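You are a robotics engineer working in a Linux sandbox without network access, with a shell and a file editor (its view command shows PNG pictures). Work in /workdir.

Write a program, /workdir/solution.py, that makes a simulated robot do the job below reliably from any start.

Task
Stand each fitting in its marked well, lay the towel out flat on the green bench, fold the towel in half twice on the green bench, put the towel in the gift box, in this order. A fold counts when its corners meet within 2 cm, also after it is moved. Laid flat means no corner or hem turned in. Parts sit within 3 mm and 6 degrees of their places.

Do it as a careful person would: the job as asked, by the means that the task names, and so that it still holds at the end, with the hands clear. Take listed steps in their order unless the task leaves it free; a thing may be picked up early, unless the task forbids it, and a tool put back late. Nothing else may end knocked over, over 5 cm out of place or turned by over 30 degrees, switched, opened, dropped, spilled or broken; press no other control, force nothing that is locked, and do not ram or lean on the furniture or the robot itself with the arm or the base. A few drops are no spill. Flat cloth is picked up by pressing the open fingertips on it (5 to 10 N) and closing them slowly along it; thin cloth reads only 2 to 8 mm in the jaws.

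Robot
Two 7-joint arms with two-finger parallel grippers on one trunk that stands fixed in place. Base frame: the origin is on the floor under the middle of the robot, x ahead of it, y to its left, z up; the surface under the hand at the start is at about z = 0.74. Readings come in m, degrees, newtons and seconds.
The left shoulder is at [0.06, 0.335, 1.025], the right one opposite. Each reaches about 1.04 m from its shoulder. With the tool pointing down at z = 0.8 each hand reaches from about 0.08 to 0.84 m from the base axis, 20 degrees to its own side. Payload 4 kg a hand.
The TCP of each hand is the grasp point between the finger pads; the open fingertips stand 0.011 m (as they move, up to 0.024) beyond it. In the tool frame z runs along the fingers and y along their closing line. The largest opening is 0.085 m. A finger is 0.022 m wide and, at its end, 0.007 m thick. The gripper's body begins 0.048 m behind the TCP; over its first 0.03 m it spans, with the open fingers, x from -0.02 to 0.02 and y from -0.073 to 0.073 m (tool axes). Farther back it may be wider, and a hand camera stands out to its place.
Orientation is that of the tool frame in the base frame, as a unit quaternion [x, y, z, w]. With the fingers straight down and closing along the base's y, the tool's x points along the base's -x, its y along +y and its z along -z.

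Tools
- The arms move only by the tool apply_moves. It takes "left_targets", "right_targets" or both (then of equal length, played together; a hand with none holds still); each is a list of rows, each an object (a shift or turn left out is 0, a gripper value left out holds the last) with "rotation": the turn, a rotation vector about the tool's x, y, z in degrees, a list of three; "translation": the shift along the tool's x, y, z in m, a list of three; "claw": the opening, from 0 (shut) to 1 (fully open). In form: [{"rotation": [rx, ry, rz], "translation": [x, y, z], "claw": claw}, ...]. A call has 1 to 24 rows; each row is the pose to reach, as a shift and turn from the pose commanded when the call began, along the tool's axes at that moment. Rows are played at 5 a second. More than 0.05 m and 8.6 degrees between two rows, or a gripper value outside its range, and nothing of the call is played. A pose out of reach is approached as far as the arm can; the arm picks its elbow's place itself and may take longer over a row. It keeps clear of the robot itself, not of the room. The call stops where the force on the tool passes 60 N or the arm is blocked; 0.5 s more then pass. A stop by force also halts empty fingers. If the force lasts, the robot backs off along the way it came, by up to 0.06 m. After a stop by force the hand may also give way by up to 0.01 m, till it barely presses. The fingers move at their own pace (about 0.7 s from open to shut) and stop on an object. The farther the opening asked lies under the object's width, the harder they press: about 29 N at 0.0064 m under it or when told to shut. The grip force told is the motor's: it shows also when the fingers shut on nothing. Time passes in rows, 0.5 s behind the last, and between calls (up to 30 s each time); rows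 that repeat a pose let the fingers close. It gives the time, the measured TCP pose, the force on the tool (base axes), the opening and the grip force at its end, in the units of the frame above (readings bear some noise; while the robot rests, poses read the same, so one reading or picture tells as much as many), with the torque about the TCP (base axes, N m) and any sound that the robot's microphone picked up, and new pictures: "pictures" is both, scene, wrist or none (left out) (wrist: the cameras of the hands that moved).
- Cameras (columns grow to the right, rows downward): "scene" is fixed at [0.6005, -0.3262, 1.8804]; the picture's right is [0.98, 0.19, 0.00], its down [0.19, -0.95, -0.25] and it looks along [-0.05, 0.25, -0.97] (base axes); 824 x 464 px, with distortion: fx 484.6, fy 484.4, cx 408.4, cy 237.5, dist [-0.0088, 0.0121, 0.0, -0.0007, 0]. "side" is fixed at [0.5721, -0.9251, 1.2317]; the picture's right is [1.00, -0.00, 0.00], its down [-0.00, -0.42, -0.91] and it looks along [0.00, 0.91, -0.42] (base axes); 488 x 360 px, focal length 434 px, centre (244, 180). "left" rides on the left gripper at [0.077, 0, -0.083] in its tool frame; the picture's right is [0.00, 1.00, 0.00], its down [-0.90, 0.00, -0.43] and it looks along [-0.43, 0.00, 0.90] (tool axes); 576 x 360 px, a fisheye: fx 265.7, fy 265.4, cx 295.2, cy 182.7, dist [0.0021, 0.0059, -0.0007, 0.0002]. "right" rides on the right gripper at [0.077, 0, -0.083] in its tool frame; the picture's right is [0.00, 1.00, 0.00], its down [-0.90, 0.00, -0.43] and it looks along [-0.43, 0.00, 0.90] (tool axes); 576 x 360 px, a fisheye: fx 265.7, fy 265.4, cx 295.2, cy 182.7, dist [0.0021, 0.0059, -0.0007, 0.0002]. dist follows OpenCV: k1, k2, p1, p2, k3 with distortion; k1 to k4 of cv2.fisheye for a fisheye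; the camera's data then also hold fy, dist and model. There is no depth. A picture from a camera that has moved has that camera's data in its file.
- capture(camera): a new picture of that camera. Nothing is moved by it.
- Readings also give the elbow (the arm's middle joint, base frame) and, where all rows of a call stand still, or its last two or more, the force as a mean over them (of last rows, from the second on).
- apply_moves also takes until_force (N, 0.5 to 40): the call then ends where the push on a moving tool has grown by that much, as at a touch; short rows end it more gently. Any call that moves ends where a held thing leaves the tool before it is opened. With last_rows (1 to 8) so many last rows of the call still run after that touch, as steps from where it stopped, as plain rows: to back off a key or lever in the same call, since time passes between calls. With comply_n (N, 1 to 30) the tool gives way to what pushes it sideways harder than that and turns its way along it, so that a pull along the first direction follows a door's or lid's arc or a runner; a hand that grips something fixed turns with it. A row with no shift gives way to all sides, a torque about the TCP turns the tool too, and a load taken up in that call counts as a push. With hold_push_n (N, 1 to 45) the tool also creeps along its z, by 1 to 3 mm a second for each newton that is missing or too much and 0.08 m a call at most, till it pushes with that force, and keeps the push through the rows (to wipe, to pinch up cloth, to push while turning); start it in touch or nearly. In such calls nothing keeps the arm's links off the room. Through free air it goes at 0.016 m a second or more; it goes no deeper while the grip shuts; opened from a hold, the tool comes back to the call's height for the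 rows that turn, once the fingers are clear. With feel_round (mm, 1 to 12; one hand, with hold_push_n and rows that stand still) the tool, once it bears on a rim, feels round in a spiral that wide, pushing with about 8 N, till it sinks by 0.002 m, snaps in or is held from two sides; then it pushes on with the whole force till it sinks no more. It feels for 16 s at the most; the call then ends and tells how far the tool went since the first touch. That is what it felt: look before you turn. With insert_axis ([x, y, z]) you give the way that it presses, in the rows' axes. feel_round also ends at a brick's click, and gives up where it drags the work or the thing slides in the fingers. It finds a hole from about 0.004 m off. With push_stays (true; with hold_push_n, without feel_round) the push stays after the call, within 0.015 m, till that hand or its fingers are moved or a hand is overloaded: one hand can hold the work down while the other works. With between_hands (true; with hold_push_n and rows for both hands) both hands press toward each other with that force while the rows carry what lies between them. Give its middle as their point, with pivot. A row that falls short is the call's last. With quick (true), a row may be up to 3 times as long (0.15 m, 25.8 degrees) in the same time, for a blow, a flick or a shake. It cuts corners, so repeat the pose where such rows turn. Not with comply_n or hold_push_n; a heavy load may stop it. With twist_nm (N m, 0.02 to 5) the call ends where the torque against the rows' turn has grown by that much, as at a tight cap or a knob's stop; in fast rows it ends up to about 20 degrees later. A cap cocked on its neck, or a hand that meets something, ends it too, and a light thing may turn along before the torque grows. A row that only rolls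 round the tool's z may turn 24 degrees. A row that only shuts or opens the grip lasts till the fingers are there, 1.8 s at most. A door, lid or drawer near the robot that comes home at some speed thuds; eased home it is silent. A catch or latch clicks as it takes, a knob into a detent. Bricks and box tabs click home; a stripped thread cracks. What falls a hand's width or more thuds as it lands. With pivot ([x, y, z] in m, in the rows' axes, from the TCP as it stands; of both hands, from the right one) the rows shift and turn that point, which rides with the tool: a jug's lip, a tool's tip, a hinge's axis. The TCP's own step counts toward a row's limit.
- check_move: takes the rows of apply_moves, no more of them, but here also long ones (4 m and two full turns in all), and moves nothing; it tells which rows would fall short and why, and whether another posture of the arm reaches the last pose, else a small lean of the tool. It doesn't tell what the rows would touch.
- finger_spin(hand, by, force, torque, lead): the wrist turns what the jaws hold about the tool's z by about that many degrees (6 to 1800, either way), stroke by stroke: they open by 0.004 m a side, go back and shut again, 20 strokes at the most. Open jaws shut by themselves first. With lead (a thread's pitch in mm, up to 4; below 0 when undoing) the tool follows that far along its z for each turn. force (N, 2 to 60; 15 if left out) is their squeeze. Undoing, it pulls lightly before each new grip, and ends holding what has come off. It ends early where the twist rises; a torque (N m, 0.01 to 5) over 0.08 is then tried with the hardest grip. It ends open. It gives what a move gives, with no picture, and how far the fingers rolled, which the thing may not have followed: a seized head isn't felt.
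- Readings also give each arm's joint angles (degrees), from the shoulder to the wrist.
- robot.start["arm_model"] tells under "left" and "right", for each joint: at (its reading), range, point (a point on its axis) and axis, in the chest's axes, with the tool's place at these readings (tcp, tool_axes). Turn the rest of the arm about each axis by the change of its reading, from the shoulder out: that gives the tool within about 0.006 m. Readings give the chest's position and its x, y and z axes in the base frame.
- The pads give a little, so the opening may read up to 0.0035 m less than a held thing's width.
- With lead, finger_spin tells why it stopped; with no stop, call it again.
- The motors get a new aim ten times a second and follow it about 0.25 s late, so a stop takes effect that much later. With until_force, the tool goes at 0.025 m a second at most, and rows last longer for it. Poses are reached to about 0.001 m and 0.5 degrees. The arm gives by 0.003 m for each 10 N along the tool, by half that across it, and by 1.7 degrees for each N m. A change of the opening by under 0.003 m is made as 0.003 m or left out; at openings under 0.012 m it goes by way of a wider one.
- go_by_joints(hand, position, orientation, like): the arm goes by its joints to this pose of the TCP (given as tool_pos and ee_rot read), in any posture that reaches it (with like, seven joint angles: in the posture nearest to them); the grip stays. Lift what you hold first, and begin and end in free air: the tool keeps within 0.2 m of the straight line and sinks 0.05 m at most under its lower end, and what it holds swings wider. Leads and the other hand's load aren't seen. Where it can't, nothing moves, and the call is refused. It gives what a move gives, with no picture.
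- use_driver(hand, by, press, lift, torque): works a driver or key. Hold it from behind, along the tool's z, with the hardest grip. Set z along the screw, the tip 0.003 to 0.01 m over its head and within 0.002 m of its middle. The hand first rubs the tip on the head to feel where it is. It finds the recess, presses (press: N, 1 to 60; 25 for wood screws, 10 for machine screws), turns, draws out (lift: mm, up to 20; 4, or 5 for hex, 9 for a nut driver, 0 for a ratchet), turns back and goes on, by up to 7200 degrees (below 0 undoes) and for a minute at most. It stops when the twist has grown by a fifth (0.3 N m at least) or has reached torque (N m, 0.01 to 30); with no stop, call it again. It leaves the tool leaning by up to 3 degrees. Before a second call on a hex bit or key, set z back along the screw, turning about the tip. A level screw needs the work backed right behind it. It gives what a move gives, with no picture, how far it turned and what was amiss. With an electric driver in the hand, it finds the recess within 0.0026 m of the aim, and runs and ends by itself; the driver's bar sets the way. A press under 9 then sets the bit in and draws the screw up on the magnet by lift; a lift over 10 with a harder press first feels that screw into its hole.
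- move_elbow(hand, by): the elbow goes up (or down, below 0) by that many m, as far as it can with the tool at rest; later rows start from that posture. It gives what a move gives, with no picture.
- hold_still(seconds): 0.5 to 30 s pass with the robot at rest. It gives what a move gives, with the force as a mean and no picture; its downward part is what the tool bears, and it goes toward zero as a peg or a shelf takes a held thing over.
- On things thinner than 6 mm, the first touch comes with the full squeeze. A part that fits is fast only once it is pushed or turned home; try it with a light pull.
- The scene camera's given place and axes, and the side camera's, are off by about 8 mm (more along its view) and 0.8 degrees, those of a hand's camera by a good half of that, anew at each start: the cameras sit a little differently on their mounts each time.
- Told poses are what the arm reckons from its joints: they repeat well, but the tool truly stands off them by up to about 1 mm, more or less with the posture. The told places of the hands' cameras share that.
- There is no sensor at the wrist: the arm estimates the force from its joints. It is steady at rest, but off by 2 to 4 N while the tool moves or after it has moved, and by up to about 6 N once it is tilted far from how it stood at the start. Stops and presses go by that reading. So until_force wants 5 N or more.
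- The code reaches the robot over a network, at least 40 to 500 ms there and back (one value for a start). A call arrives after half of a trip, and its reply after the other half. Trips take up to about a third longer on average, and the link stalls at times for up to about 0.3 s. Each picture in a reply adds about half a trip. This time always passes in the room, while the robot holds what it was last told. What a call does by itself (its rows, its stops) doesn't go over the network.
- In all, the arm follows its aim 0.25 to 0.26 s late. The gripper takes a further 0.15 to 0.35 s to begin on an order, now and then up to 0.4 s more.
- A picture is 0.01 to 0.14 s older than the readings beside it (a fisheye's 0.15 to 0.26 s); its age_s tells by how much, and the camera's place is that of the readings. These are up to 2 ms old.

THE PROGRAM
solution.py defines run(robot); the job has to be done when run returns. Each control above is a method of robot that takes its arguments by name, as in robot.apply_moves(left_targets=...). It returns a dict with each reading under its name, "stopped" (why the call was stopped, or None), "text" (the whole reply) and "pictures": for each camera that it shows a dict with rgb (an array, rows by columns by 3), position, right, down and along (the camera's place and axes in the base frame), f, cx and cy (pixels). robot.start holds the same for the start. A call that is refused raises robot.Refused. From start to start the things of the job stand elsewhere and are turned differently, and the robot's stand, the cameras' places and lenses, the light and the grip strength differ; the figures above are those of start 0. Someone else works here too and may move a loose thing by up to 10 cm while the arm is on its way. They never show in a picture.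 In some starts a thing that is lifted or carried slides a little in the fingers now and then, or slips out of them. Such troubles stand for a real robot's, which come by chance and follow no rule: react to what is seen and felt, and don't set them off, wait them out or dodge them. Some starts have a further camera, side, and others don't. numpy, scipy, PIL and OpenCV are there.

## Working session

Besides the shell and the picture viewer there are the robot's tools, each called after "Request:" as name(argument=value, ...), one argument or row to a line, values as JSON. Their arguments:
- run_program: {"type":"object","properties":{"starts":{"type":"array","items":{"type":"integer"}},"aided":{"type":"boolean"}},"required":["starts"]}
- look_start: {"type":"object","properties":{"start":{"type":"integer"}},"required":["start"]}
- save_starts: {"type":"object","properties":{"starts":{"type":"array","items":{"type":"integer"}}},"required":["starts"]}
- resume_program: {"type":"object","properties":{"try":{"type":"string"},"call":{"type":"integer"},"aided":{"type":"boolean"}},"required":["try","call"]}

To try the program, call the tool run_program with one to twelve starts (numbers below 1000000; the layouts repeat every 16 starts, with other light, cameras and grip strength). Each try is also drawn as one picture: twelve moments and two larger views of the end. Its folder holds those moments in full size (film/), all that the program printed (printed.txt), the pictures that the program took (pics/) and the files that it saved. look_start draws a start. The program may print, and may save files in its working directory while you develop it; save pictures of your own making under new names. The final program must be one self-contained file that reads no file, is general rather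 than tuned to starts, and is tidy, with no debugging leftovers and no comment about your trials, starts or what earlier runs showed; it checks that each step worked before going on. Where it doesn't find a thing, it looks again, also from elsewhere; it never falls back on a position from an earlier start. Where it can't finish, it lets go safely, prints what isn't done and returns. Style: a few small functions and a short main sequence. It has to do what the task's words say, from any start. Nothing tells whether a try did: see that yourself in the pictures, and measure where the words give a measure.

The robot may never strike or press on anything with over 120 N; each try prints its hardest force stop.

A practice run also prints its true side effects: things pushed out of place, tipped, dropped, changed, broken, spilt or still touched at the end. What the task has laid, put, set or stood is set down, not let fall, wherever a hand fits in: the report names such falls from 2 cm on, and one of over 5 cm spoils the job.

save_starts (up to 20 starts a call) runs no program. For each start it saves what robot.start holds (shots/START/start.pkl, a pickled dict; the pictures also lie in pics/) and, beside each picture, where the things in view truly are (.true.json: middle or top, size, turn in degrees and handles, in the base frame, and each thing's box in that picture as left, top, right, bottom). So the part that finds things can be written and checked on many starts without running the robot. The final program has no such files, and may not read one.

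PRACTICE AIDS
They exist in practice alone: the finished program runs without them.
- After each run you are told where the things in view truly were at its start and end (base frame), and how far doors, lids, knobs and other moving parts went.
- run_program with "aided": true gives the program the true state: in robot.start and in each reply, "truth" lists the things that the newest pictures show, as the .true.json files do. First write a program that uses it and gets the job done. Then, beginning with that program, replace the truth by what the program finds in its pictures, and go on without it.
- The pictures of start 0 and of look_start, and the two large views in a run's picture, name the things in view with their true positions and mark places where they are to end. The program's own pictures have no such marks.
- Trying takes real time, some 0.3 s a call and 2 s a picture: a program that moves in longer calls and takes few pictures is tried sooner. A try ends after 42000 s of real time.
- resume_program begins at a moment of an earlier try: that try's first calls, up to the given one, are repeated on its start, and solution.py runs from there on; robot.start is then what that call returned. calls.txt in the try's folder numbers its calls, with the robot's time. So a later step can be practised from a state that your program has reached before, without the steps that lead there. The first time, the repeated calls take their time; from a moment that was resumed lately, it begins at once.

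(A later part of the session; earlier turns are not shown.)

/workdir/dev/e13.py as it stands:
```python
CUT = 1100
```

```bash
cd /workdir; wc -l dev/p[0-9]_*.py dev/shim.py dev/e13.py; cat dev/mk.sh; cat dev/p1_core.py
```

```text
  441 dev/p1_core.py
  169 dev/p2_box.py
  257 dev/p3_fit.py
  112 dev/p4_see.py
  187 dev/p5_hold.py
  313 dev/p6_towel.py
   97 dev/shim.py
    1 dev/e13.py
 1577 total
#!/bin/bash
cd /workdir; cat dev/p[0-9]_*.py dev/shim.py $1 > solution.py; python3 -m py_compile solution.py; date
"""Pack the gift box: fittings into their wells, then the towel laid flat, folded twice and put in.

A pose is an array (x, y, z, heading, tilt, roll): the TCP, the direction of the hand's camera side,
the lean of the fingers toward that side, and their lean along the closing line (m and degrees).
"""
import collections
import contextlib
import itertools

import cv2
import numpy as np
from scipy import ndimage
from scipy.optimize import least_squares
from scipy.spatial.transform import Rotation

HANDS = ("left", "right")
OTHER = {"left": "right", "right": "left"}
OPEN = 0.085
FINGERTIP = 0.023
CAMERA = np.array([0.077, 0.0, -0.083])
BENCH_Z = 0.74
NOTHING = np.array([[9.0, 0, 0, 0]])
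TRUNK = np.array([(0, -0.2, 1.02, 0.085), (0, 0, 1.02, 0.085), (0, 0.2, 1.02, 0.085), (0, 0, 0.85, 0.085)])
HAND_BALLS = np.array([(0, 0, 0, 0.025), (0, 0.04, -0.04, 0.033), (0, -0.04, -0.04, 0.033), (0, 0, -0.09, 0.045),
                       (0, 0, -0.16, 0.048), (0, 0, -0.23, 0.05), (0.077, 0, -0.09, 0.04)])


class Failed(Exception):
    """The job can't be finished."""


class Mishap(Exception):
    """A step went wrong and has to be begun again."""


# ---------------------------------------------------------------- geometry

def norm(v):
    return np.linalg.norm(v, axis=-1)


def unit(v):
    return np.asarray(v, float) / norm(v)


def cross(a, b):
    return a[..., 0] * b[..., 1] - a[..., 1] * b[..., 0]


def along(degrees):
    return np.stack([np.cos(np.radians(degrees)), np.sin(np.radians(degrees))], -1)


def bearing(v):
    return np.degrees(np.arctan2(v[1], v[0]))


def wrap(degrees, period=360):
    return (degrees + period / 2) % period - period / 2


def raised(xy, z):
    return np.concatenate([xy, np.broadcast_to(z, xy.shape[:-1])[..., None]], -1)


def axes_of(pose):
    turn = Rotation.from_euler("ZYX", [pose[3], -pose[4], pose[5]], degrees=True)
    return turn.as_matrix() * [1, -1, -1]


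def pose_at(xy, z, heading=0.0, tilt=0.0, roll=0.0, point=(0, 0, FINGERTIP)):
    """The pose that brings a point of the tool, by default the fingertips, to a place."""
    pose = np.array([xy[0], xy[1], z, heading, tilt, roll], float)
    pose[:3] -= axes_of(pose) @ point
    return pose


def shifted(pose, xy=(0, 0), z=0.0):
    return pose + np.array([xy[0], xy[1], z, 0, 0, 0])


def aloft(pose):
    return shifted(pose, z=max(BENCH_Z + 0.2 - pose[2], 0))


def fill_in(tracks, step, turn=8.0):
    """Even steps through the poses of one or two hands (hand, pose, 6), without the first pose."""
    parts = []
    for a, b in zip(tracks.swapaxes(0, 1), tracks.swapaxes(0, 1)[1:]):
        count = max(norm((b - a)[:, :3]).max() / step, np.abs(b - a)[:, 3:].sum(1).max() / turn, 1)
        parts.extend(np.linspace(a, b, int(np.ceil(count)) + 1)[1:])
    return np.array(parts).swapaxes(0, 1)


# ---------------------------------------------------------------- arms

class Arm:
    """Kinematics of one arm, to foresee its joint limits and its distance from walls and the other arm."""

    def __init__(self, start, hand):
        model, chest = start["arm_model"][hand], np.array(start["chest position"])
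        self.side = 1 if hand == "left" else -1
        self.at, self.limits = np.radians(model["at"]), np.radians(model["range"])
        self.points, self.axes = np.array(model["point"]) + chest, np.array(model["axis"])
        self.tcp, self.tool = np.array(model["tcp"]) + chest, np.array(model["tool_axes"]).T
        self.walls, self.other = np.array([9.0, 9.0]), None

    def azimuth(self, xy):
        return bearing(np.asarray(xy)[:2] - self.points[1, :2])

    def forward(self, q):
        turn, shift, points, axes = np.eye(3), np.zeros(3), [], []
        own_turns = Rotation.from_rotvec(self.axes * (q - self.at)[:, None]).as_matrix()
        for point, axis, own in zip(self.points, self.axes, own_turns):
            points.append(turn @ point + shift)
            axes.append(turn @ axis)
            turn, shift = turn @ own, shift + turn @ (point - own @ point)
        return turn @ self.tcp + shift, turn @ self.tool, np.array(points), np.array(axes)

    def solve(self, q, pose, elbow=None):
        """Joints for a pose by the least motion from q, or with the elbow's swivel given."""
        goal = axes_of(pose)
        for _ in range(30):
            tcp, tool, points, axes = self.forward(q)
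            miss = np.r_[pose[:3] - tcp, Rotation.from_matrix(goal @ tool.T).as_rotvec()]
            jacobian = np.vstack([np.cross(axes, tcp - points).T, axes.T])
            if elbow is not None:
                miss = np.r_[miss, 0.2 * (elbow - q[2])]
                jacobian = np.vstack([jacobian, 0.2 * np.eye(7)[2]])
            if norm(miss) < 0.002:
                return q
            step = jacobian.T @ np.linalg.solve(jacobian @ jacobian.T + 1e-4 * np.eye(len(miss)), miss)
            q = q + step * min(1, 0.4 / np.abs(step).max())
        return None

    def posture(self, pose):
        """Joints for a pose with the elbow up and a little inward."""
        azimuth = self.azimuth(pose)
        seed = np.radians([-self.side * azimuth, 30, 0, 90, 0, 60, self.side * (azimuth - pose[3])])
        return self.solve(seed, pose, elbow=0.1 + 0.1 * self.side)

    def balls(self, q):
        """Balls (x, y, z, radius) that cover the arm; the first seven are its links."""
        tcp, tool, points, _ = self.forward(q)
        links = np.vstack([np.linspace(*points[[1, 3]], 5)[2:], np.linspace(*points[[3, 5]], 5)[1:]])
        return np.vstack([np.c_[links, np.full(7, 0.06)], np.c_[tcp + HAND_BALLS[:, :3] @ tool.T, HAND_BALLS[:, 3]]])

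    def clearance(self, q, other):
        own, other = self.balls(q), np.vstack([other, TRUNK, (*self.points[1] * (1, -1, 1), 0.08)])
        apart = norm(own[:, None, :3] - other[:, :3]) - own[:, 3:] - other[:, 3]
        return min(apart.min(), (self.walls - own[:, :2] - own[:, 3:]).min(), own[:7, 2].min() - BENCH_Z - 0.11)

    def slack(self, q, other=None):
        """The room left to joint limits and obstacles, in m (a degree counts as 4 mm)."""
        if q is None:
            return -1.0
        joints = min((q - self.limits[:, 0]).min(), (self.limits[:, 1] - q).min(), (q[3] - 0.25) / 2)
        return min(np.degrees(joints) * 0.004, self.clearance(q, self.other if other is None else other))

    def rehearse(self, poses, q=None):
        """The least slack on the way through some poses, and the joints at the end."""
        q = self.posture(poses[0]) if q is None else q
        least = self.slack(q)
        for pose in fill_in(np.array([[poses[0], *poses]]), 0.06, 15)[0]:
            if q is None or least < -0.05:
                return min(least, -0.05), None
            before, q = q, self.solve(q, pose)
            least = min(least, self.slack(q), 1 if q is None else (0.7 - np.abs(q - before).max()) / 5)
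        return least, q

    def first_fit(self, ways, enough=0.02):
        """The first of some lists of poses that leaves enough slack, else the one that leaves most."""
        tried = []
        for way in ways:
            tried.append((self.rehearse(way)[0], way))
            if tried[-1][0] >= enough:
                break
        return max(tried, key=lambda entry: entry[0])


class Rig:
    """The robot, moved by poses in the base frame."""

    def __init__(self, robot):
        self.robot = robot
        self.arms = {hand: Arm(robot.start, hand) for hand in HANDS}
        self.heading = {hand: -arm.side * robot.start[hand + "_joint angles"][6] for hand, arm in self.arms.items()}
        self.camera_fix = {hand: np.zeros(6) for hand in HANDS}
        self.note(robot.start)

    def note(self, reply):
        self.reply = reply
        for hand, arm in self.arms.items():
            self.arms[OTHER[hand]].other = arm.balls(self.joints(hand))

    def keep_within(self, walls):
        for arm in self.arms.values():
            arm.walls = walls

    def pose(self, hand):
        turn = Rotation.from_quat(self.reply[hand + "_ee_rot"]).as_matrix() * [1, -1, -1]
        heading, tilt, roll = Rotation.from_matrix(turn).as_euler("ZYX", degrees=True)
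        self.heading[hand] += wrap(heading - self.heading[hand])
        return np.r_[self.reply[hand + "_tool_pos"], self.heading[hand], -tilt, roll]

    def tip(self, hand):
        pose = self.pose(hand)
        return pose[:3] + axes_of(pose)[:, 2] * FINGERTIP

    def width(self, hand):
        return self.reply[hand + "_width"]

    def joints(self, hand):
        return np.radians(self.reply[hand + "_joint angles"])

    def tracks(self, ways, step):
        return fill_in(np.array([np.vstack([self.pose(hand), ways[hand]]) for hand in ways]), step)

    def rehearse(self, ways, measure=Arm.slack, elbows=()):
        """The least slack, or clearance, at the start and on the way of some hands that move together."""
        joints, least = {hand: self.joints(hand) for hand in HANDS}, []
        for hand, elbow in zip(ways, elbows):
            joints[hand] = self.arms[hand].solve(joints[hand], self.pose(hand), elbow)
            if joints[hand] is None:
                return -1.0, -1.0
        for poses in [(), *self.tracks(ways, 0.04).swapaxes(0, 1)]:
            joints.update({hand: self.arms[hand].solve(joints[hand], pose) for hand, pose in zip(ways, poses)})
            if any(q is None for q in joints.values()):
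                return least[0], -1.0
            least.append(min(measure(self.arms[hand], joints[hand], self.arms[OTHER[hand]].balls(joints[OTHER[hand]]))
                             for hand in ways))
        return least[0], min(least)

    def move(self, ways, grip=None, step=0.04, rest=0, ease=False, **options):
        """Takes each hand through its poses, with one opening or one per row; tells if it fell short."""
        first, least = self.rehearse(ways, Arm.clearance)
        if least < min(first - 0.003, -0.005):
            raise Mishap("a move would leave an arm no room")
        origins = {hand: self.pose(hand) for hand in ways}
        tracks = self.tracks(ways, step)
        if ease:
            padded = np.concatenate([np.array([*origins.values()])[:, None]] * 5 + [tracks] + [tracks[:, -1:]] * 5, 1)
            tracks = np.lib.stride_tricks.sliding_window_view(padded, 6, axis=1).mean(-1)
        tracks = np.concatenate([tracks] + [tracks[:, -1:]] * rest, 1)
        for first in range(0, tracks.shape[1], 24):
            targets = {}
            for hand, track in zip(ways, tracks):
                origin = track[first - 1] if first else origins[hand]
                rows = [self.row(origin, pose) for pose in track[first:first + 24]]
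                if grip is not None:
                    openings = np.atleast_1d(grip)
                    for index, row in enumerate(rows, first):
                        row["claw"] = float(openings[min(index, len(openings) - 1)] / OPEN)
                targets[hand + "_targets"] = rows
                self.heading[hand] = track[first + len(rows) // 2, 3]
            self.note(self.robot.apply_moves(**targets, **options))
            short = max(norm(self.pose(hand)[:3] - track[first:first + 24][-1, :3]) for hand, track in zip(ways, tracks))
            if self.reply["stopped"] or short > 0.03 and "hold_push_n" not in options:
                return True
        return False

    @staticmethod
    def row(origin, pose):
        back = axes_of(origin).T
        return {"translation": (back @ (pose - origin)[:3]).tolist(),
                "rotation": Rotation.from_matrix(back @ axes_of(pose)).as_rotvec(degrees=True).tolist()}

    def stay(self, hands, grip=None, rows=1, **options):
        return self.move({hand: self.pose(hand) for hand in hands}, grip, rest=rows - 1, **options)

    def lift(self, hands, by, grip=None, step=0.03):
        return self.move({hand: shifted(self.pose(hand), z=by) for hand in hands}, grip, step)

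    def travel(self, hand, goal, then=(), grip=None):
        """Takes an empty hand to a pose, arriving in a posture that suits the poses that follow."""
        arm, here = self.arms[hand], self.pose(hand)
        needed = min(0.01, arm.slack(self.joints(hand)) - 0.003)
        aside = shifted((here + goal) / 2, (0, 0.12 * arm.side))
        for route in ([goal], [aside, goal], [shifted(aside, (-0.12, 0), 0.05), goal]):
            slack, q = arm.rehearse([here, *route], self.joints(hand))
            if slack > max(needed, -0.05) and abs(q[2]) < 1.0:
                if self.move({hand: route}, grip):
                    raise Mishap("a hand was stopped on its way")
                if abs(q[2]) > 0.6 or arm.rehearse([goal, *then], q)[0] < 0.025:
                    self.set_posture(hand, goal)
                return
        if grip is not None and abs(grip - self.width(hand)) > 0.004:
            self.stay([hand], grip)
        for pose in [aloft(here), *fill_in(np.array([[aloft(here), aloft(goal)]]), 0.25, 70)[0]]:
            self.set_posture(hand, pose)
        if norm(self.pose(hand)[:3] - goal[:3]) > 0.004 and self.move({hand: goal}):
            raise Mishap("a hand was stopped on its way")

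    def set_posture(self, hand, pose):
        """Goes to a pose by the joints, into the arm's usual posture, if there is room; wide swings are made aloft."""
        arm, here, station = self.arms[hand], self.pose(hand), pose
        q = arm.posture(pose)
        if arm.slack(q) < 0 or np.abs(q - self.joints(hand)).max() < 0.15:
            return
        if np.abs(q - self.joints(hand)).max() > 0.5:
            station, q = aloft(pose), arm.posture(aloft(pose))
            if arm.slack(q) < 0 or self.rehearse({hand: aloft(here)}, Arm.clearance)[1] < 0:
                return
            if aloft(here)[2] > here[2] + 0.01 and self.move({hand: aloft(here)}):
                raise Mishap("a hand was stopped on its way")
        if min(arm.clearance(between, arm.other) for between in np.linspace(self.joints(hand), q, 12)[1:]) > 0.005:
            self.go_by_joints(hand, station, q)
        if station[2] > pose[2]:
            self.move({hand: pose})

    def go_by_joints(self, hand, pose, q):
        with contextlib.suppress(self.robot.Refused):
            self.note(self.robot.go_by_joints(
                hand=hand, position=pose[:3].tolist(), like=np.degrees(q).tolist(),
                orientation=Rotation.from_matrix(axes_of(pose)).as_quat().tolist()))
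            self.heading[hand] = pose[3]

    def make_room(self, ways):
        """Swings the elbows, with the hands at rest, if the moves to come leave too little room."""
        best = self.rehearse(ways)[1], ()
        if min(self.pose(hand)[2] for hand in ways) < 0.9:
            for hand in ways:
                if best[0] < 0.025 and abs(self.joints(hand)[2]) > 0.2:
                    self.note(self.robot.move_elbow(hand=hand, by=0.15))
            return
        for elbows in itertools.product((0.25, 0.55, -0.05, 0.85), repeat=len(ways)):
            if best[0] < 0.05:
                best = max(best, (self.rehearse(ways, elbows=elbows)[1] - 0.005, elbows))
        for hand, elbow in sorted(zip(ways, best[1]), key=lambda entry: entry[1] - self.joints(entry[0])[2]):
            arm, here, q = self.arms[hand], self.pose(hand), self.joints(hand)
            for swivel in np.linspace(q[2], elbow, int(abs(elbow - q[2]) / 0.35 + 1.7))[1:]:
                q = arm.solve(q, here, swivel)
                if arm.slack(q) < 0.01:
                    break
                self.go_by_joints(hand, here, q)

    def park(self, hand):
        goal = pose_at((0.34, 0.36), 1.08) if hand == "left" else pose_at((0.42, -0.36), 1.05, 0, 10)
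        if norm(self.pose(hand) - goal) > 2 or norm(self.pose(hand)[:3] - goal[:3]) > 0.02:
            self.travel(hand, goal, grip=OPEN)

    def look(self, hand):
        """A picture from a hand's camera, once the hand has come to rest."""
        self.stay([hand], pictures="wrist")
        return View(hand, self.reply["pictures"][hand], self.pose(hand), self.camera_fix[hand])

    def look_at(self, hand, xy, distance, turn=0.0, tilts=(25, 15, 35, 5, 45, -5, 55, -15)):
        """Brings a hand's camera to face a place on the bench and takes a picture."""
        arm = self.arms[hand]
        focus = CAMERA + distance * np.array([-0.37, 0, 0.93])
        ways = ([pose_at(xy, BENCH_Z, arm.azimuth(xy) + turn + extra, tilt, point=focus)]
                for extra in (0, -35, 35) for tilt in tilts)
        self.travel(hand, arm.first_fit(ways)[1][0], grip=OPEN)
        return self.look(hand)


# ---------------------------------------------------------------- pictures

class View:
    """A picture from a hand's fisheye camera, with a correction of the camera's told place."""

    def __init__(self, hand, picture, pose, fix):
        self.hand, self.picture, self.pose, self.rgb = hand, picture, pose, picture["rgb"]
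        told = np.array([picture["right"], picture["down"], picture["along"]]).T
        self.position = picture["position"] + told @ fix[:3]
        self.axes = told @ Rotation.from_rotvec(fix[3:]).as_matrix()
        self.focal = np.array([picture["f"], picture["fy"]])
        self.centre = np.array([picture["cx"], picture["cy"]])
        self.angles = np.linspace(0, 2, 400)
        self.radii = self.angles * np.polyval([*picture["dist"][::-1], 1], self.angles ** 2)

    def corrected(self, fix):
        return View(self.hand, self.picture, self.pose, fix)

    def pixels(self, xy, z):
        seen = (raised(xy, z) - self.position) @ self.axes
        off = norm(seen[..., :2]) + 1e-9
        radius = np.interp(np.arctan2(off, seen[..., 2]), self.angles, self.radii)
        return seen[..., :2] * (radius / off)[..., None] * self.focal + self.centre

    def ground(self, pixels, z):
        flat = (pixels - self.centre) / self.focal
        off = norm(flat)[..., None] + 1e-9
        angle = np.interp(off, self.radii, self.angles)
        rays = np.concatenate([flat / off * np.sin(angle), np.cos(angle)], -1) @ self.axes.T
        return self.position[:2] + rays[..., :2] * (z - self.position[2]) / rays[..., 2:]

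    def colours(self, xy, z):
        where = self.pixels(xy, z).astype(np.float32)
        return cv2.remap(self.rgb.astype(np.float32), where[..., 0], where[..., 1], cv2.INTER_LINEAR)

    def tints(self, xy, z):
        """Greenness, warmth and brightness at some places, as log ratios to those of the bench."""
        picture = tints_of(self.rgb[::4, ::4]).reshape(3, -1)
        plain = picture[:, (picture[2] > 3.5) & (picture[1] < 0.6)]
        greenest = plain[0] > np.percentile(plain[0], 92) - 0.04
        return tints_of(self.colours(xy, z)) - np.median(plain[:, greenest], axis=1)[:, None, None]

    def sees(self, xy, z):
        """Which places are in the picture and not behind the open fingers."""
        off = self.pixels(xy, z) - self.centre
        size = np.array(self.rgb.shape[1::-1])
        inside = (np.abs(off + self.centre - size / 2) < size / 2 - 3).all(-1) & (norm(off / self.focal) < 1.02)
        tool = axes_of(self.pose)
        eye = (self.position - self.pose[:3]) @ tool
        rays = (raised(xy, z) - self.position) @ tool
        front = eye + rays * ((eye[0] - 0.013) / np.maximum(-rays[..., :1], 1e-6))
        side, depth = np.abs(front[..., 1]), front[..., 2]
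        hidden = (depth < 0.017) & (side > 0.027) & (side < 0.07 - np.minimum(depth, 0)) | (depth < -0.042)
        return inside & ~hidden


class Grid:
    """A raster of places seen from above: rows run along x, columns along y."""

    def __init__(self, low, high, cell):
        self.low, self.cell = np.array(low, float), cell
        self.xy = np.stack(np.meshgrid(*[np.arange(a, b, cell) for a, b in zip(low, high)], indexing="ij"), -1)

    def place(self, index):
        return self.low + np.asarray(index) * self.cell


def largest(mask):
    labels, count = ndimage.label(mask)
    return labels == 1 + np.argmax(np.bincount(labels.ravel())[1:]) if count else mask


def tints_of(rgb):
    red, green, blue = np.moveaxis(np.log(cv2.GaussianBlur(rgb.astype(np.float32), (0, 0), 0.8) + 8), -1, 0)
    return np.array([green - 0.7 * red - 0.3 * blue, red - blue, green])


def edge_ring(view, centre, radius, z, signal, inward, outward):
    """Pixels where a signal falls most steeply on rays that cross a circle."""
    rays, steps = along(np.arange(0, 360, 7.5)), np.arange(radius - inward, radius + outward, 0.0002)
    places = centre + rays[:, None] * steps[None, :, None]
    slope = ndimage.gaussian_filter1d(signal(view.colours(places, z)), 3.5, axis=1, order=1)
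    steepest = slope.argmin(1)
    found = places[np.arange(len(rays)), steepest][(steepest > 2) & (steepest < len(steps) - 3)]
    return view.pixels(found, z)
```

```bash
cd /workdir; cat dev/p6_towel.py
```

```text
# ---------------------------------------------------------------- laying flat, folding, boxing

def survey_towel(rig, site):
    """The towel's outline, with both hands out of the way."""
    rig.park("right")
    return scan(rig, "left", site, site.middle)


def has_size(outline, size, under, over):
    """Whether an outline is a full rectangle of about some size."""
    if outline.area < 0.9 * size.prod():
        return False
    found = outline.rectangle()[2]
    return (found > size - under).all() and (found < size + over).all() and abs(outline.area / found.prod() - 1) < 0.05


def is_flat(outline):
    """Whether the outline has the towel's size, four square corners and sides of full length."""
    if not has_size(outline, TOWEL, (0.012, 0.022), 0.012):
        return False
    corners = np.array([corner.point for corner in outline.corners() if corner.clean])
    least = np.repeat(TOWEL - (0.014, 0.022), 2)
    return len(corners) == 4 and (np.sort(norm(corners - np.roll(corners, 1, 0))) > least).all()


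def pinch_tip(rig, hand, outline, tip):
    """Takes a narrow tip of the towel by closing across it."""
    inward = unit(outline.grid.xy[outline.mask & (norm(outline.grid.xy - tip) < 0.06)].mean(0) - tip)
    pose = pinch_pose(rig.arms[hand], tip + 0.028 * inward, along(bearing(inward) + 90))
    pinch(rig, {hand: (pose, 0.005 * inward)}, 0.07)


def pinch_corner(rig, hand, corner, toward):
    """Takes a corner by a pleat across the edge that leads toward a place."""
    held, other = sorted(corner.edges, key=lambda edge: edge @ (corner.point - toward))
    pose = pinch_pose(rig.arms[hand], corner.point + 0.025 * held + 0.016 * other, held, 0)
    pinch(rig, {hand: (pose, 0.015 * held)}, 0.034)


def open_edge(outline, laid):
    """The corners, by hand, of a long edge with no cloth over it, rather not the one laid last; or None."""
    found, shortest = [], 0.27 if outline.area > 0.72 * TOWEL.prod() else 0.33
    for corner, partner in itertools.permutations(outline.corners(), 2):
        line = partner.point - corner.point
        if corner.clean and shortest < norm(line) < 0.425 and abs(line[1]) > 0.24 and (corner.edges @ unit(line)).max() > 0.87:
            shown = outline.hem(corner.point, partner.point)
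            again = bool(laid) and abs(corner.point[0] + line[0] / 2 - laid[-1]) < 0.1
            if shown > 0.55:
                merit = min(shown, 0.9) + 0.15 * partner.clean + min(norm(line), 0.38) - 0.22 * again
                found.append((merit, line[1] > 0, (corner, partner)))
    if not found:
        return None
    _, leftward, pair = max(found, key=lambda entry: entry[0])
    return dict(zip(HANDS, pair[::-1] if leftward else pair))


def spread_by_edge(rig, site, outline, corners):
    """Lifts the towel by the corners of a long edge and draws it out; gives where along x that edge ends."""
    square = [hand for hand, corner in corners.items() if corner.clean or corner.angle > 70]
    for hand, corner in corners.items():
        if hand in square:
            pinch_corner(rig, hand, corner, corners[OTHER[hand]].point)
        else:
            pinch_tip(rig, hand, outline, corner.point)
    left, right = (corner.point for corner in corners.values())
    away = cross(left - right, outline.middle - right) > 0
    span = norm(rig.tip("left") - rig.tip("right"))
    if len(square) == 2:
        span = min(span + 0.025, TOWEL[1] - 0.082)
    end = site.middle + (0.155 if away else -0.15, 0)
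    lay_between(rig, end, 0 if away else 180, 0.25, span, path=DRAG)
    for hand, arm in rig.arms.items():
        if hand in square:
            unpinch(rig, hand, 0.04, (0, 0.02 * arm.side))
        else:
            release(rig, [hand])
    return end[0]


def spread_heap(rig, site, outline, attempt, again):
    """Hangs the towel from hand to hand till two opposite corners are held, and lays it down by them."""
    tips = sorted(outline.corners(), key=lambda c: c.angle / 3000 - norm(c.point - outline.middle) - 0.1 * c.clean)
    tips = [corner.point for corner in tips[:2]] + [outline.line[norm(outline.line - outline.middle).argmax()]]
    pinch_tip(rig, "left", outline, tips[attempt % len(tips)])
    hang(rig, site, "left")
    span = 0
    for turn, lower in enumerate(("right", "left") * 2):
        before, span = span, take_lowest(rig, lower) - 0.005
        if span > 0.405 and (turn or not again) or span > 0.34 and before > 0.27 or turn == 3:
            break
        hand_over(rig, site, lower, span)
    places = half_level(rig, lower, span)
    carry(rig, {hand: reaching(arm, places[hand][:2], places[hand][2], arm.azimuth(places[hand]))
                for hand, arm in rig.arms.items()})
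    lay_between(rig, site.middle + (0.13, -0.01), 0, 0.23, min(span, 0.385), {"left": -90, "right": 90}, low=0.025)
    release(rig, HANDS)


def fetch_towel(rig, site):
    """Brings the towel back to the free part of the bench from wherever it lies."""
    rig.park("left")
    for spot in (site.box[:2], site.hanging, site.box[:2] + (0.25, 0)):
        outline = scan(rig, "right", site, spot)
        free = in_compartment(site.box, outline.grid.xy, -0.045) | ~in_box(site.box, outline.grid.xy, 0.045)
        depth = ndimage.distance_transform_edt(outline.mask) * outline.grid.cell * free
        if depth.max() > 0.01:
            place = outline.grid.place(np.unravel_index(depth.argmax(), depth.shape))
            pinch(rig, {"right": (pinch_pose(rig.arms["right"], place, along(90)), np.zeros(2))}, 0.07, 10)
            lay(rig, {"right": site.middle - (0.06, 0.05)}, along(180), 0.2, {"right": 45}, low=0.03, path=HIGH)
            release(rig, ["right"], 0.06)
            return
    raise Mishap("the towel isn't in sight")


def set_down(rig, site, hands):
    span = norm(rig.tip("left") - rig.tip("right")) if len(hands) > 1 else 0.0
    for z in (1.2, BENCH_Z + 0.04):
        rig.move({hand: reaching(rig.arms[hand], site.middle + (0, rig.arms[hand].side * span / 2), z,
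                                 rig.arms[hand].azimuth(site.middle)) for hand in hands})


def recover(rig, site):
    """Takes empty hands away, and sets down the cloth that the others still hold."""
    held = [hand for hand in HANDS if holds(rig, [hand])]
    for hand in (hand for hand in HANDS if hand not in held):
        with contextlib.suppress(Mishap):
            rig.stay([hand], OPEN)
            rig.lift([hand], max(0.9 - rig.tip(hand)[2], 0.0))
            rig.park(hand)
    if held:
        with contextlib.suppress(Mishap):
            if max(rig.tip(hand)[2] for hand in held) > 0.8:
                set_down(rig, site, held)
        with contextlib.suppress(Mishap):
            release(rig, held)


def lay_flat(rig, site, anew):
    """Spreads the towel till it lies flat, anew even if it does so already; gives its outline."""
    laid, areas, fresh = [], [], False
    for attempt in range(30):
        try:
            outline = survey_towel(rig, site)
            if is_flat(outline) and (attempt or not anew):
                return outline
            if outline.area < 0.01 or in_box(site.box, outline.line, -0.01).any():
                fetch_towel(rig, site)
                continue
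            areas.append(outline.area / TOWEL.prod())
            stuck = len(areas) > 3 and max(areas[-2:]) < min(max(areas[:-2]) + 0.02, 0.9) or len(areas) > 7
            promising = areas[-1] > (0.38 if fresh else 0.72) and not stuck
            corners, again, fresh = promising and open_edge(outline, laid), fresh, False
            if corners:
                laid.append(spread_by_edge(rig, site, outline, corners))
            else:
                laid, areas = [], []
                spread_heap(rig, site, outline, attempt // 2, again)
                fresh = True
        except Mishap:
            recover(rig, site)
    raise Failed("the towel isn't flat")


def scoop(rig, edges, outward, plies, heading=0, onward=np.zeros(6)):
    """Takes all plies at a place on an edge with each hand: the inner finger stays, the outer one sweeps the edge in."""
    opening = {1: 0.04, 2: 0.06, 4: 0.08}[plies]
    poses = {hand: pinch_pose(rig.arms[hand], edge - (opening / 2 - 0.008) * outward, outward, heading, onward)
             for hand, edge in edges.items()}
    pinch(rig, {hand: (pose, -0.45 * opening * outward) for hand, pose in poses.items()},
          opening, 7 if plies == 1 else 11, 0.0034 * plies)


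def fold_over(rig, edges, goals, outward, plies, heading, lean=0):
    """Carries an edge over in an arc, sets it on the opposite one and sweeps it flat; a lean gives more reach.

    Two plies that don't read as a loop in the jaws have ridden up a finger: their flap is shorter, so they go farther.
    """
    reach = max(norm(goals[hand] - edge) for hand, edge in edges.items()) + 0.03
    scoop(rig, edges, outward, plies, heading, np.r_[-reach * outward, 0.07, 0, 0, lean])
    starts = {hand: (rig.tip(hand), rig.pose(hand)[3:5]) for hand in edges}

    def arc(hand, stations, farther=0.0):
        tip, angles = starts[hand]
        way = goals[hand] - edges[hand] + (2 * (edges[hand] - tip[:2]) @ outward + 0.009 - farther) * outward
        return [pose_at(tip[:2] + share * way, tip[2] + up * norm(way), *angles, share * lean) for share, up in stations]

    carry(rig, {hand: arc(hand, ((0.05, 0.1), (0.5, 0.39))) for hand in edges}, 0.02)
    farther = 0.011 if plies == 2 and not 0.0079 < rig.width("left") < 0.009 else 0.0
    carry(rig, {hand: arc(hand, ((0.85, 0.21), (1, 0.046)), farther) for hand in edges}, 0.02)
    rig.stay(edges, 0.04)
    rig.move({hand: [shifted(rig.pose(hand), -0.06 * outward, up) for up in (0.003, 0.07)] for hand in edges}, step=0.012)


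def fold_lengthwise(rig, site, outline):
    """Carries the near long edge over to the far one, a little to the right: the second fold draws it back."""
    corners = np.array(sorted((corner.point for corner in outline.corners() if corner.clean), key=lambda xy: xy[0]))
    near, far = (pair[np.argsort(-pair[:, 1])] for pair in (corners[:2], corners[2:]))
    leftward = unit((near + far)[0] - (near + far)[1])
    outward = along(bearing(leftward) + 90)
    span = norm(near[0] - near[1]) - 0.1
    spans = span, min(norm(far[0] - far[1]) - 0.1, span + 0.008) - 0.006
    edges, goals = ({hand: pair.mean(0) + (arm.side * length / 2 - shift) * unit(pair[0] - pair[1])
                     for hand, arm in rig.arms.items()} for pair, length, shift in zip((near, far), spans, (0, 0.005)))
    for hand, beyond in zip(HANDS, (0.004, 0.011)):
        goals[hand] -= beyond * outward
    fold_over(rig, edges, goals, outward, 1, -90, 15)


def fold_across(rig, site, outline):
    """Carries the left end of the doubled towel over to the right end, by the towel's own length: plies may stick out."""
    (left, outward), (right, _) = outline.end(1), outline.end(-1)
    fold_over(rig, {"left": left}, {"left": left + 0.397 * unit(right - left)}, outward, 2, 0)


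def box_towel(rig, site, outline):
    """Lifts the folded towel by its open end and lays it into the compartment."""
    follow_box(rig, site, len(WELL_KINDS))
    end, outward = outline.end(-1)
    scoop(rig, {"right": end}, outward, 4)
    way, tilt = along(site.box[2] + 180), rig.pose("right")[4]
    end = on_box(site.box, COMPARTMENT - (0.043, 0))
    lay(rig, {"right": end}, way, 0.15, {"right": site.box[2] - 90}, tilt, low=0.022, path=OVER_RIM)
    shifts = [shifted(rig.pose("right"), 0.025 * share * way) for share in (0.3, 0.6, 1, 1)]
    rig.move({"right": shifts}, [0.035, 0.05, 0.065])
    rig.lift(["right"], 0.09)


def square_up(rig, box, outline):
    """Slides the towel by its folded end till the layers of its open end lie against the box's wall."""
    own = from_box(box, outline.line) - COMPARTMENT
    side = np.percentile(own[:, 1], 10)
    front = own[own[:, 1] < side + 0.03, 0].min()
    slide = (front + COMPARTMENT_HALF[0] + 0.021) * along(box[2] + 180)
    spot = on_box(box, COMPARTMENT + (front + 0.15, np.clip(side + 0.06, -0.03, 0.03)))
    pose = pinch_pose(rig.arms["right"], spot, along(box[2] + 90), 0, np.r_[slide, 0, 0, 0, 0])
    rig.travel("right", shifted(pose, z=0.1), [pose], 0.07)
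    rig.move({"right": shifted(pose, z=0.045)}, 0.07, rest=1)
    rig.move({"right": pose}, step=0.004, until_force=6)
    rig.move({"right": shifted(rig.pose("right"), slide)}, step=0.004, rest=1)
    rig.lift(["right"], 0.08, step=0.015)


def folds_of(outline):
    """How often the towel is neatly folded, by its outline; None if it isn't."""
    if is_flat(outline):
        return 0
    for folds, (size, over) in enumerate(((TOWEL / (2, 1), 0.01), (TOWEL / 2, 0.014)), 1):
        if has_size(outline, size, (0.01, 0.02), over):
            return folds
    return None


def settle_in_box(rig, site):
    """Squares the towel up in the box; tells whether it lies there folded."""
    for squared in (False, True):
        follow_box(rig, site, len(WELL_KINDS))
        outline = scan(rig, "right", site, site.box[:2], 0.33)
        if outline.area < 0.01 or not in_compartment(site.box, outline.line, 0.015).all():
            return False
        if squared:
            return folds_of(outline) == 2
        square_up(rig, site.box, outline)


def fold_and_box(rig, site, outline):
    """Folds the flat towel twice and puts it in the box; tells whether all of that worked."""
    folds = 0
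    for _ in range(6):
        try:
            (fold_lengthwise, fold_across, box_towel)[folds](rig, site, outline)
            if folds == 2:
                return settle_in_box(rig, site)
        except Mishap:
            recover(rig, site)
        outline = survey_towel(rig, site)
        if folds_of(outline) not in (folds, folds + 1):
            return False
        folds = folds_of(outline)
    return False


def pack_towel(rig, site):
    """Flattens, folds and boxes the towel, from the start again if a fold comes out askew."""
    for attempt in range(4):
        with contextlib.suppress(Mishap):
            if fold_and_box(rig, site, lay_flat(rig, site, attempt > 0)):
                return
    raise Failed("the towel isn't folded twice and in the box")


def withdraw(rig):
    """Lowers what a hand still holds till it rests, lets go and parks both hands."""
    for hand in HANDS:
        with contextlib.suppress(Mishap, rig.robot.Refused):
            if holds(rig, [hand]):
                rig.move({hand: shifted(rig.pose(hand), z=BENCH_Z - rig.tip(hand)[2])}, step=0.005, until_force=6)
                release(rig, [hand])
            rig.park(hand)


def run(robot):
    rig = Rig(robot)
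    undone = ["fittings in their wells", "towel folded and in the box"]
    try:
        site = survey(rig)
        stand_fittings(rig, site)
        undone.pop(0)
        pack_towel(rig, site)
    except (Failed, Mishap, robot.Refused) as trouble:
        print(f"Not done: {', '.join(undone)} ({trouble})")
    withdraw(rig)
```

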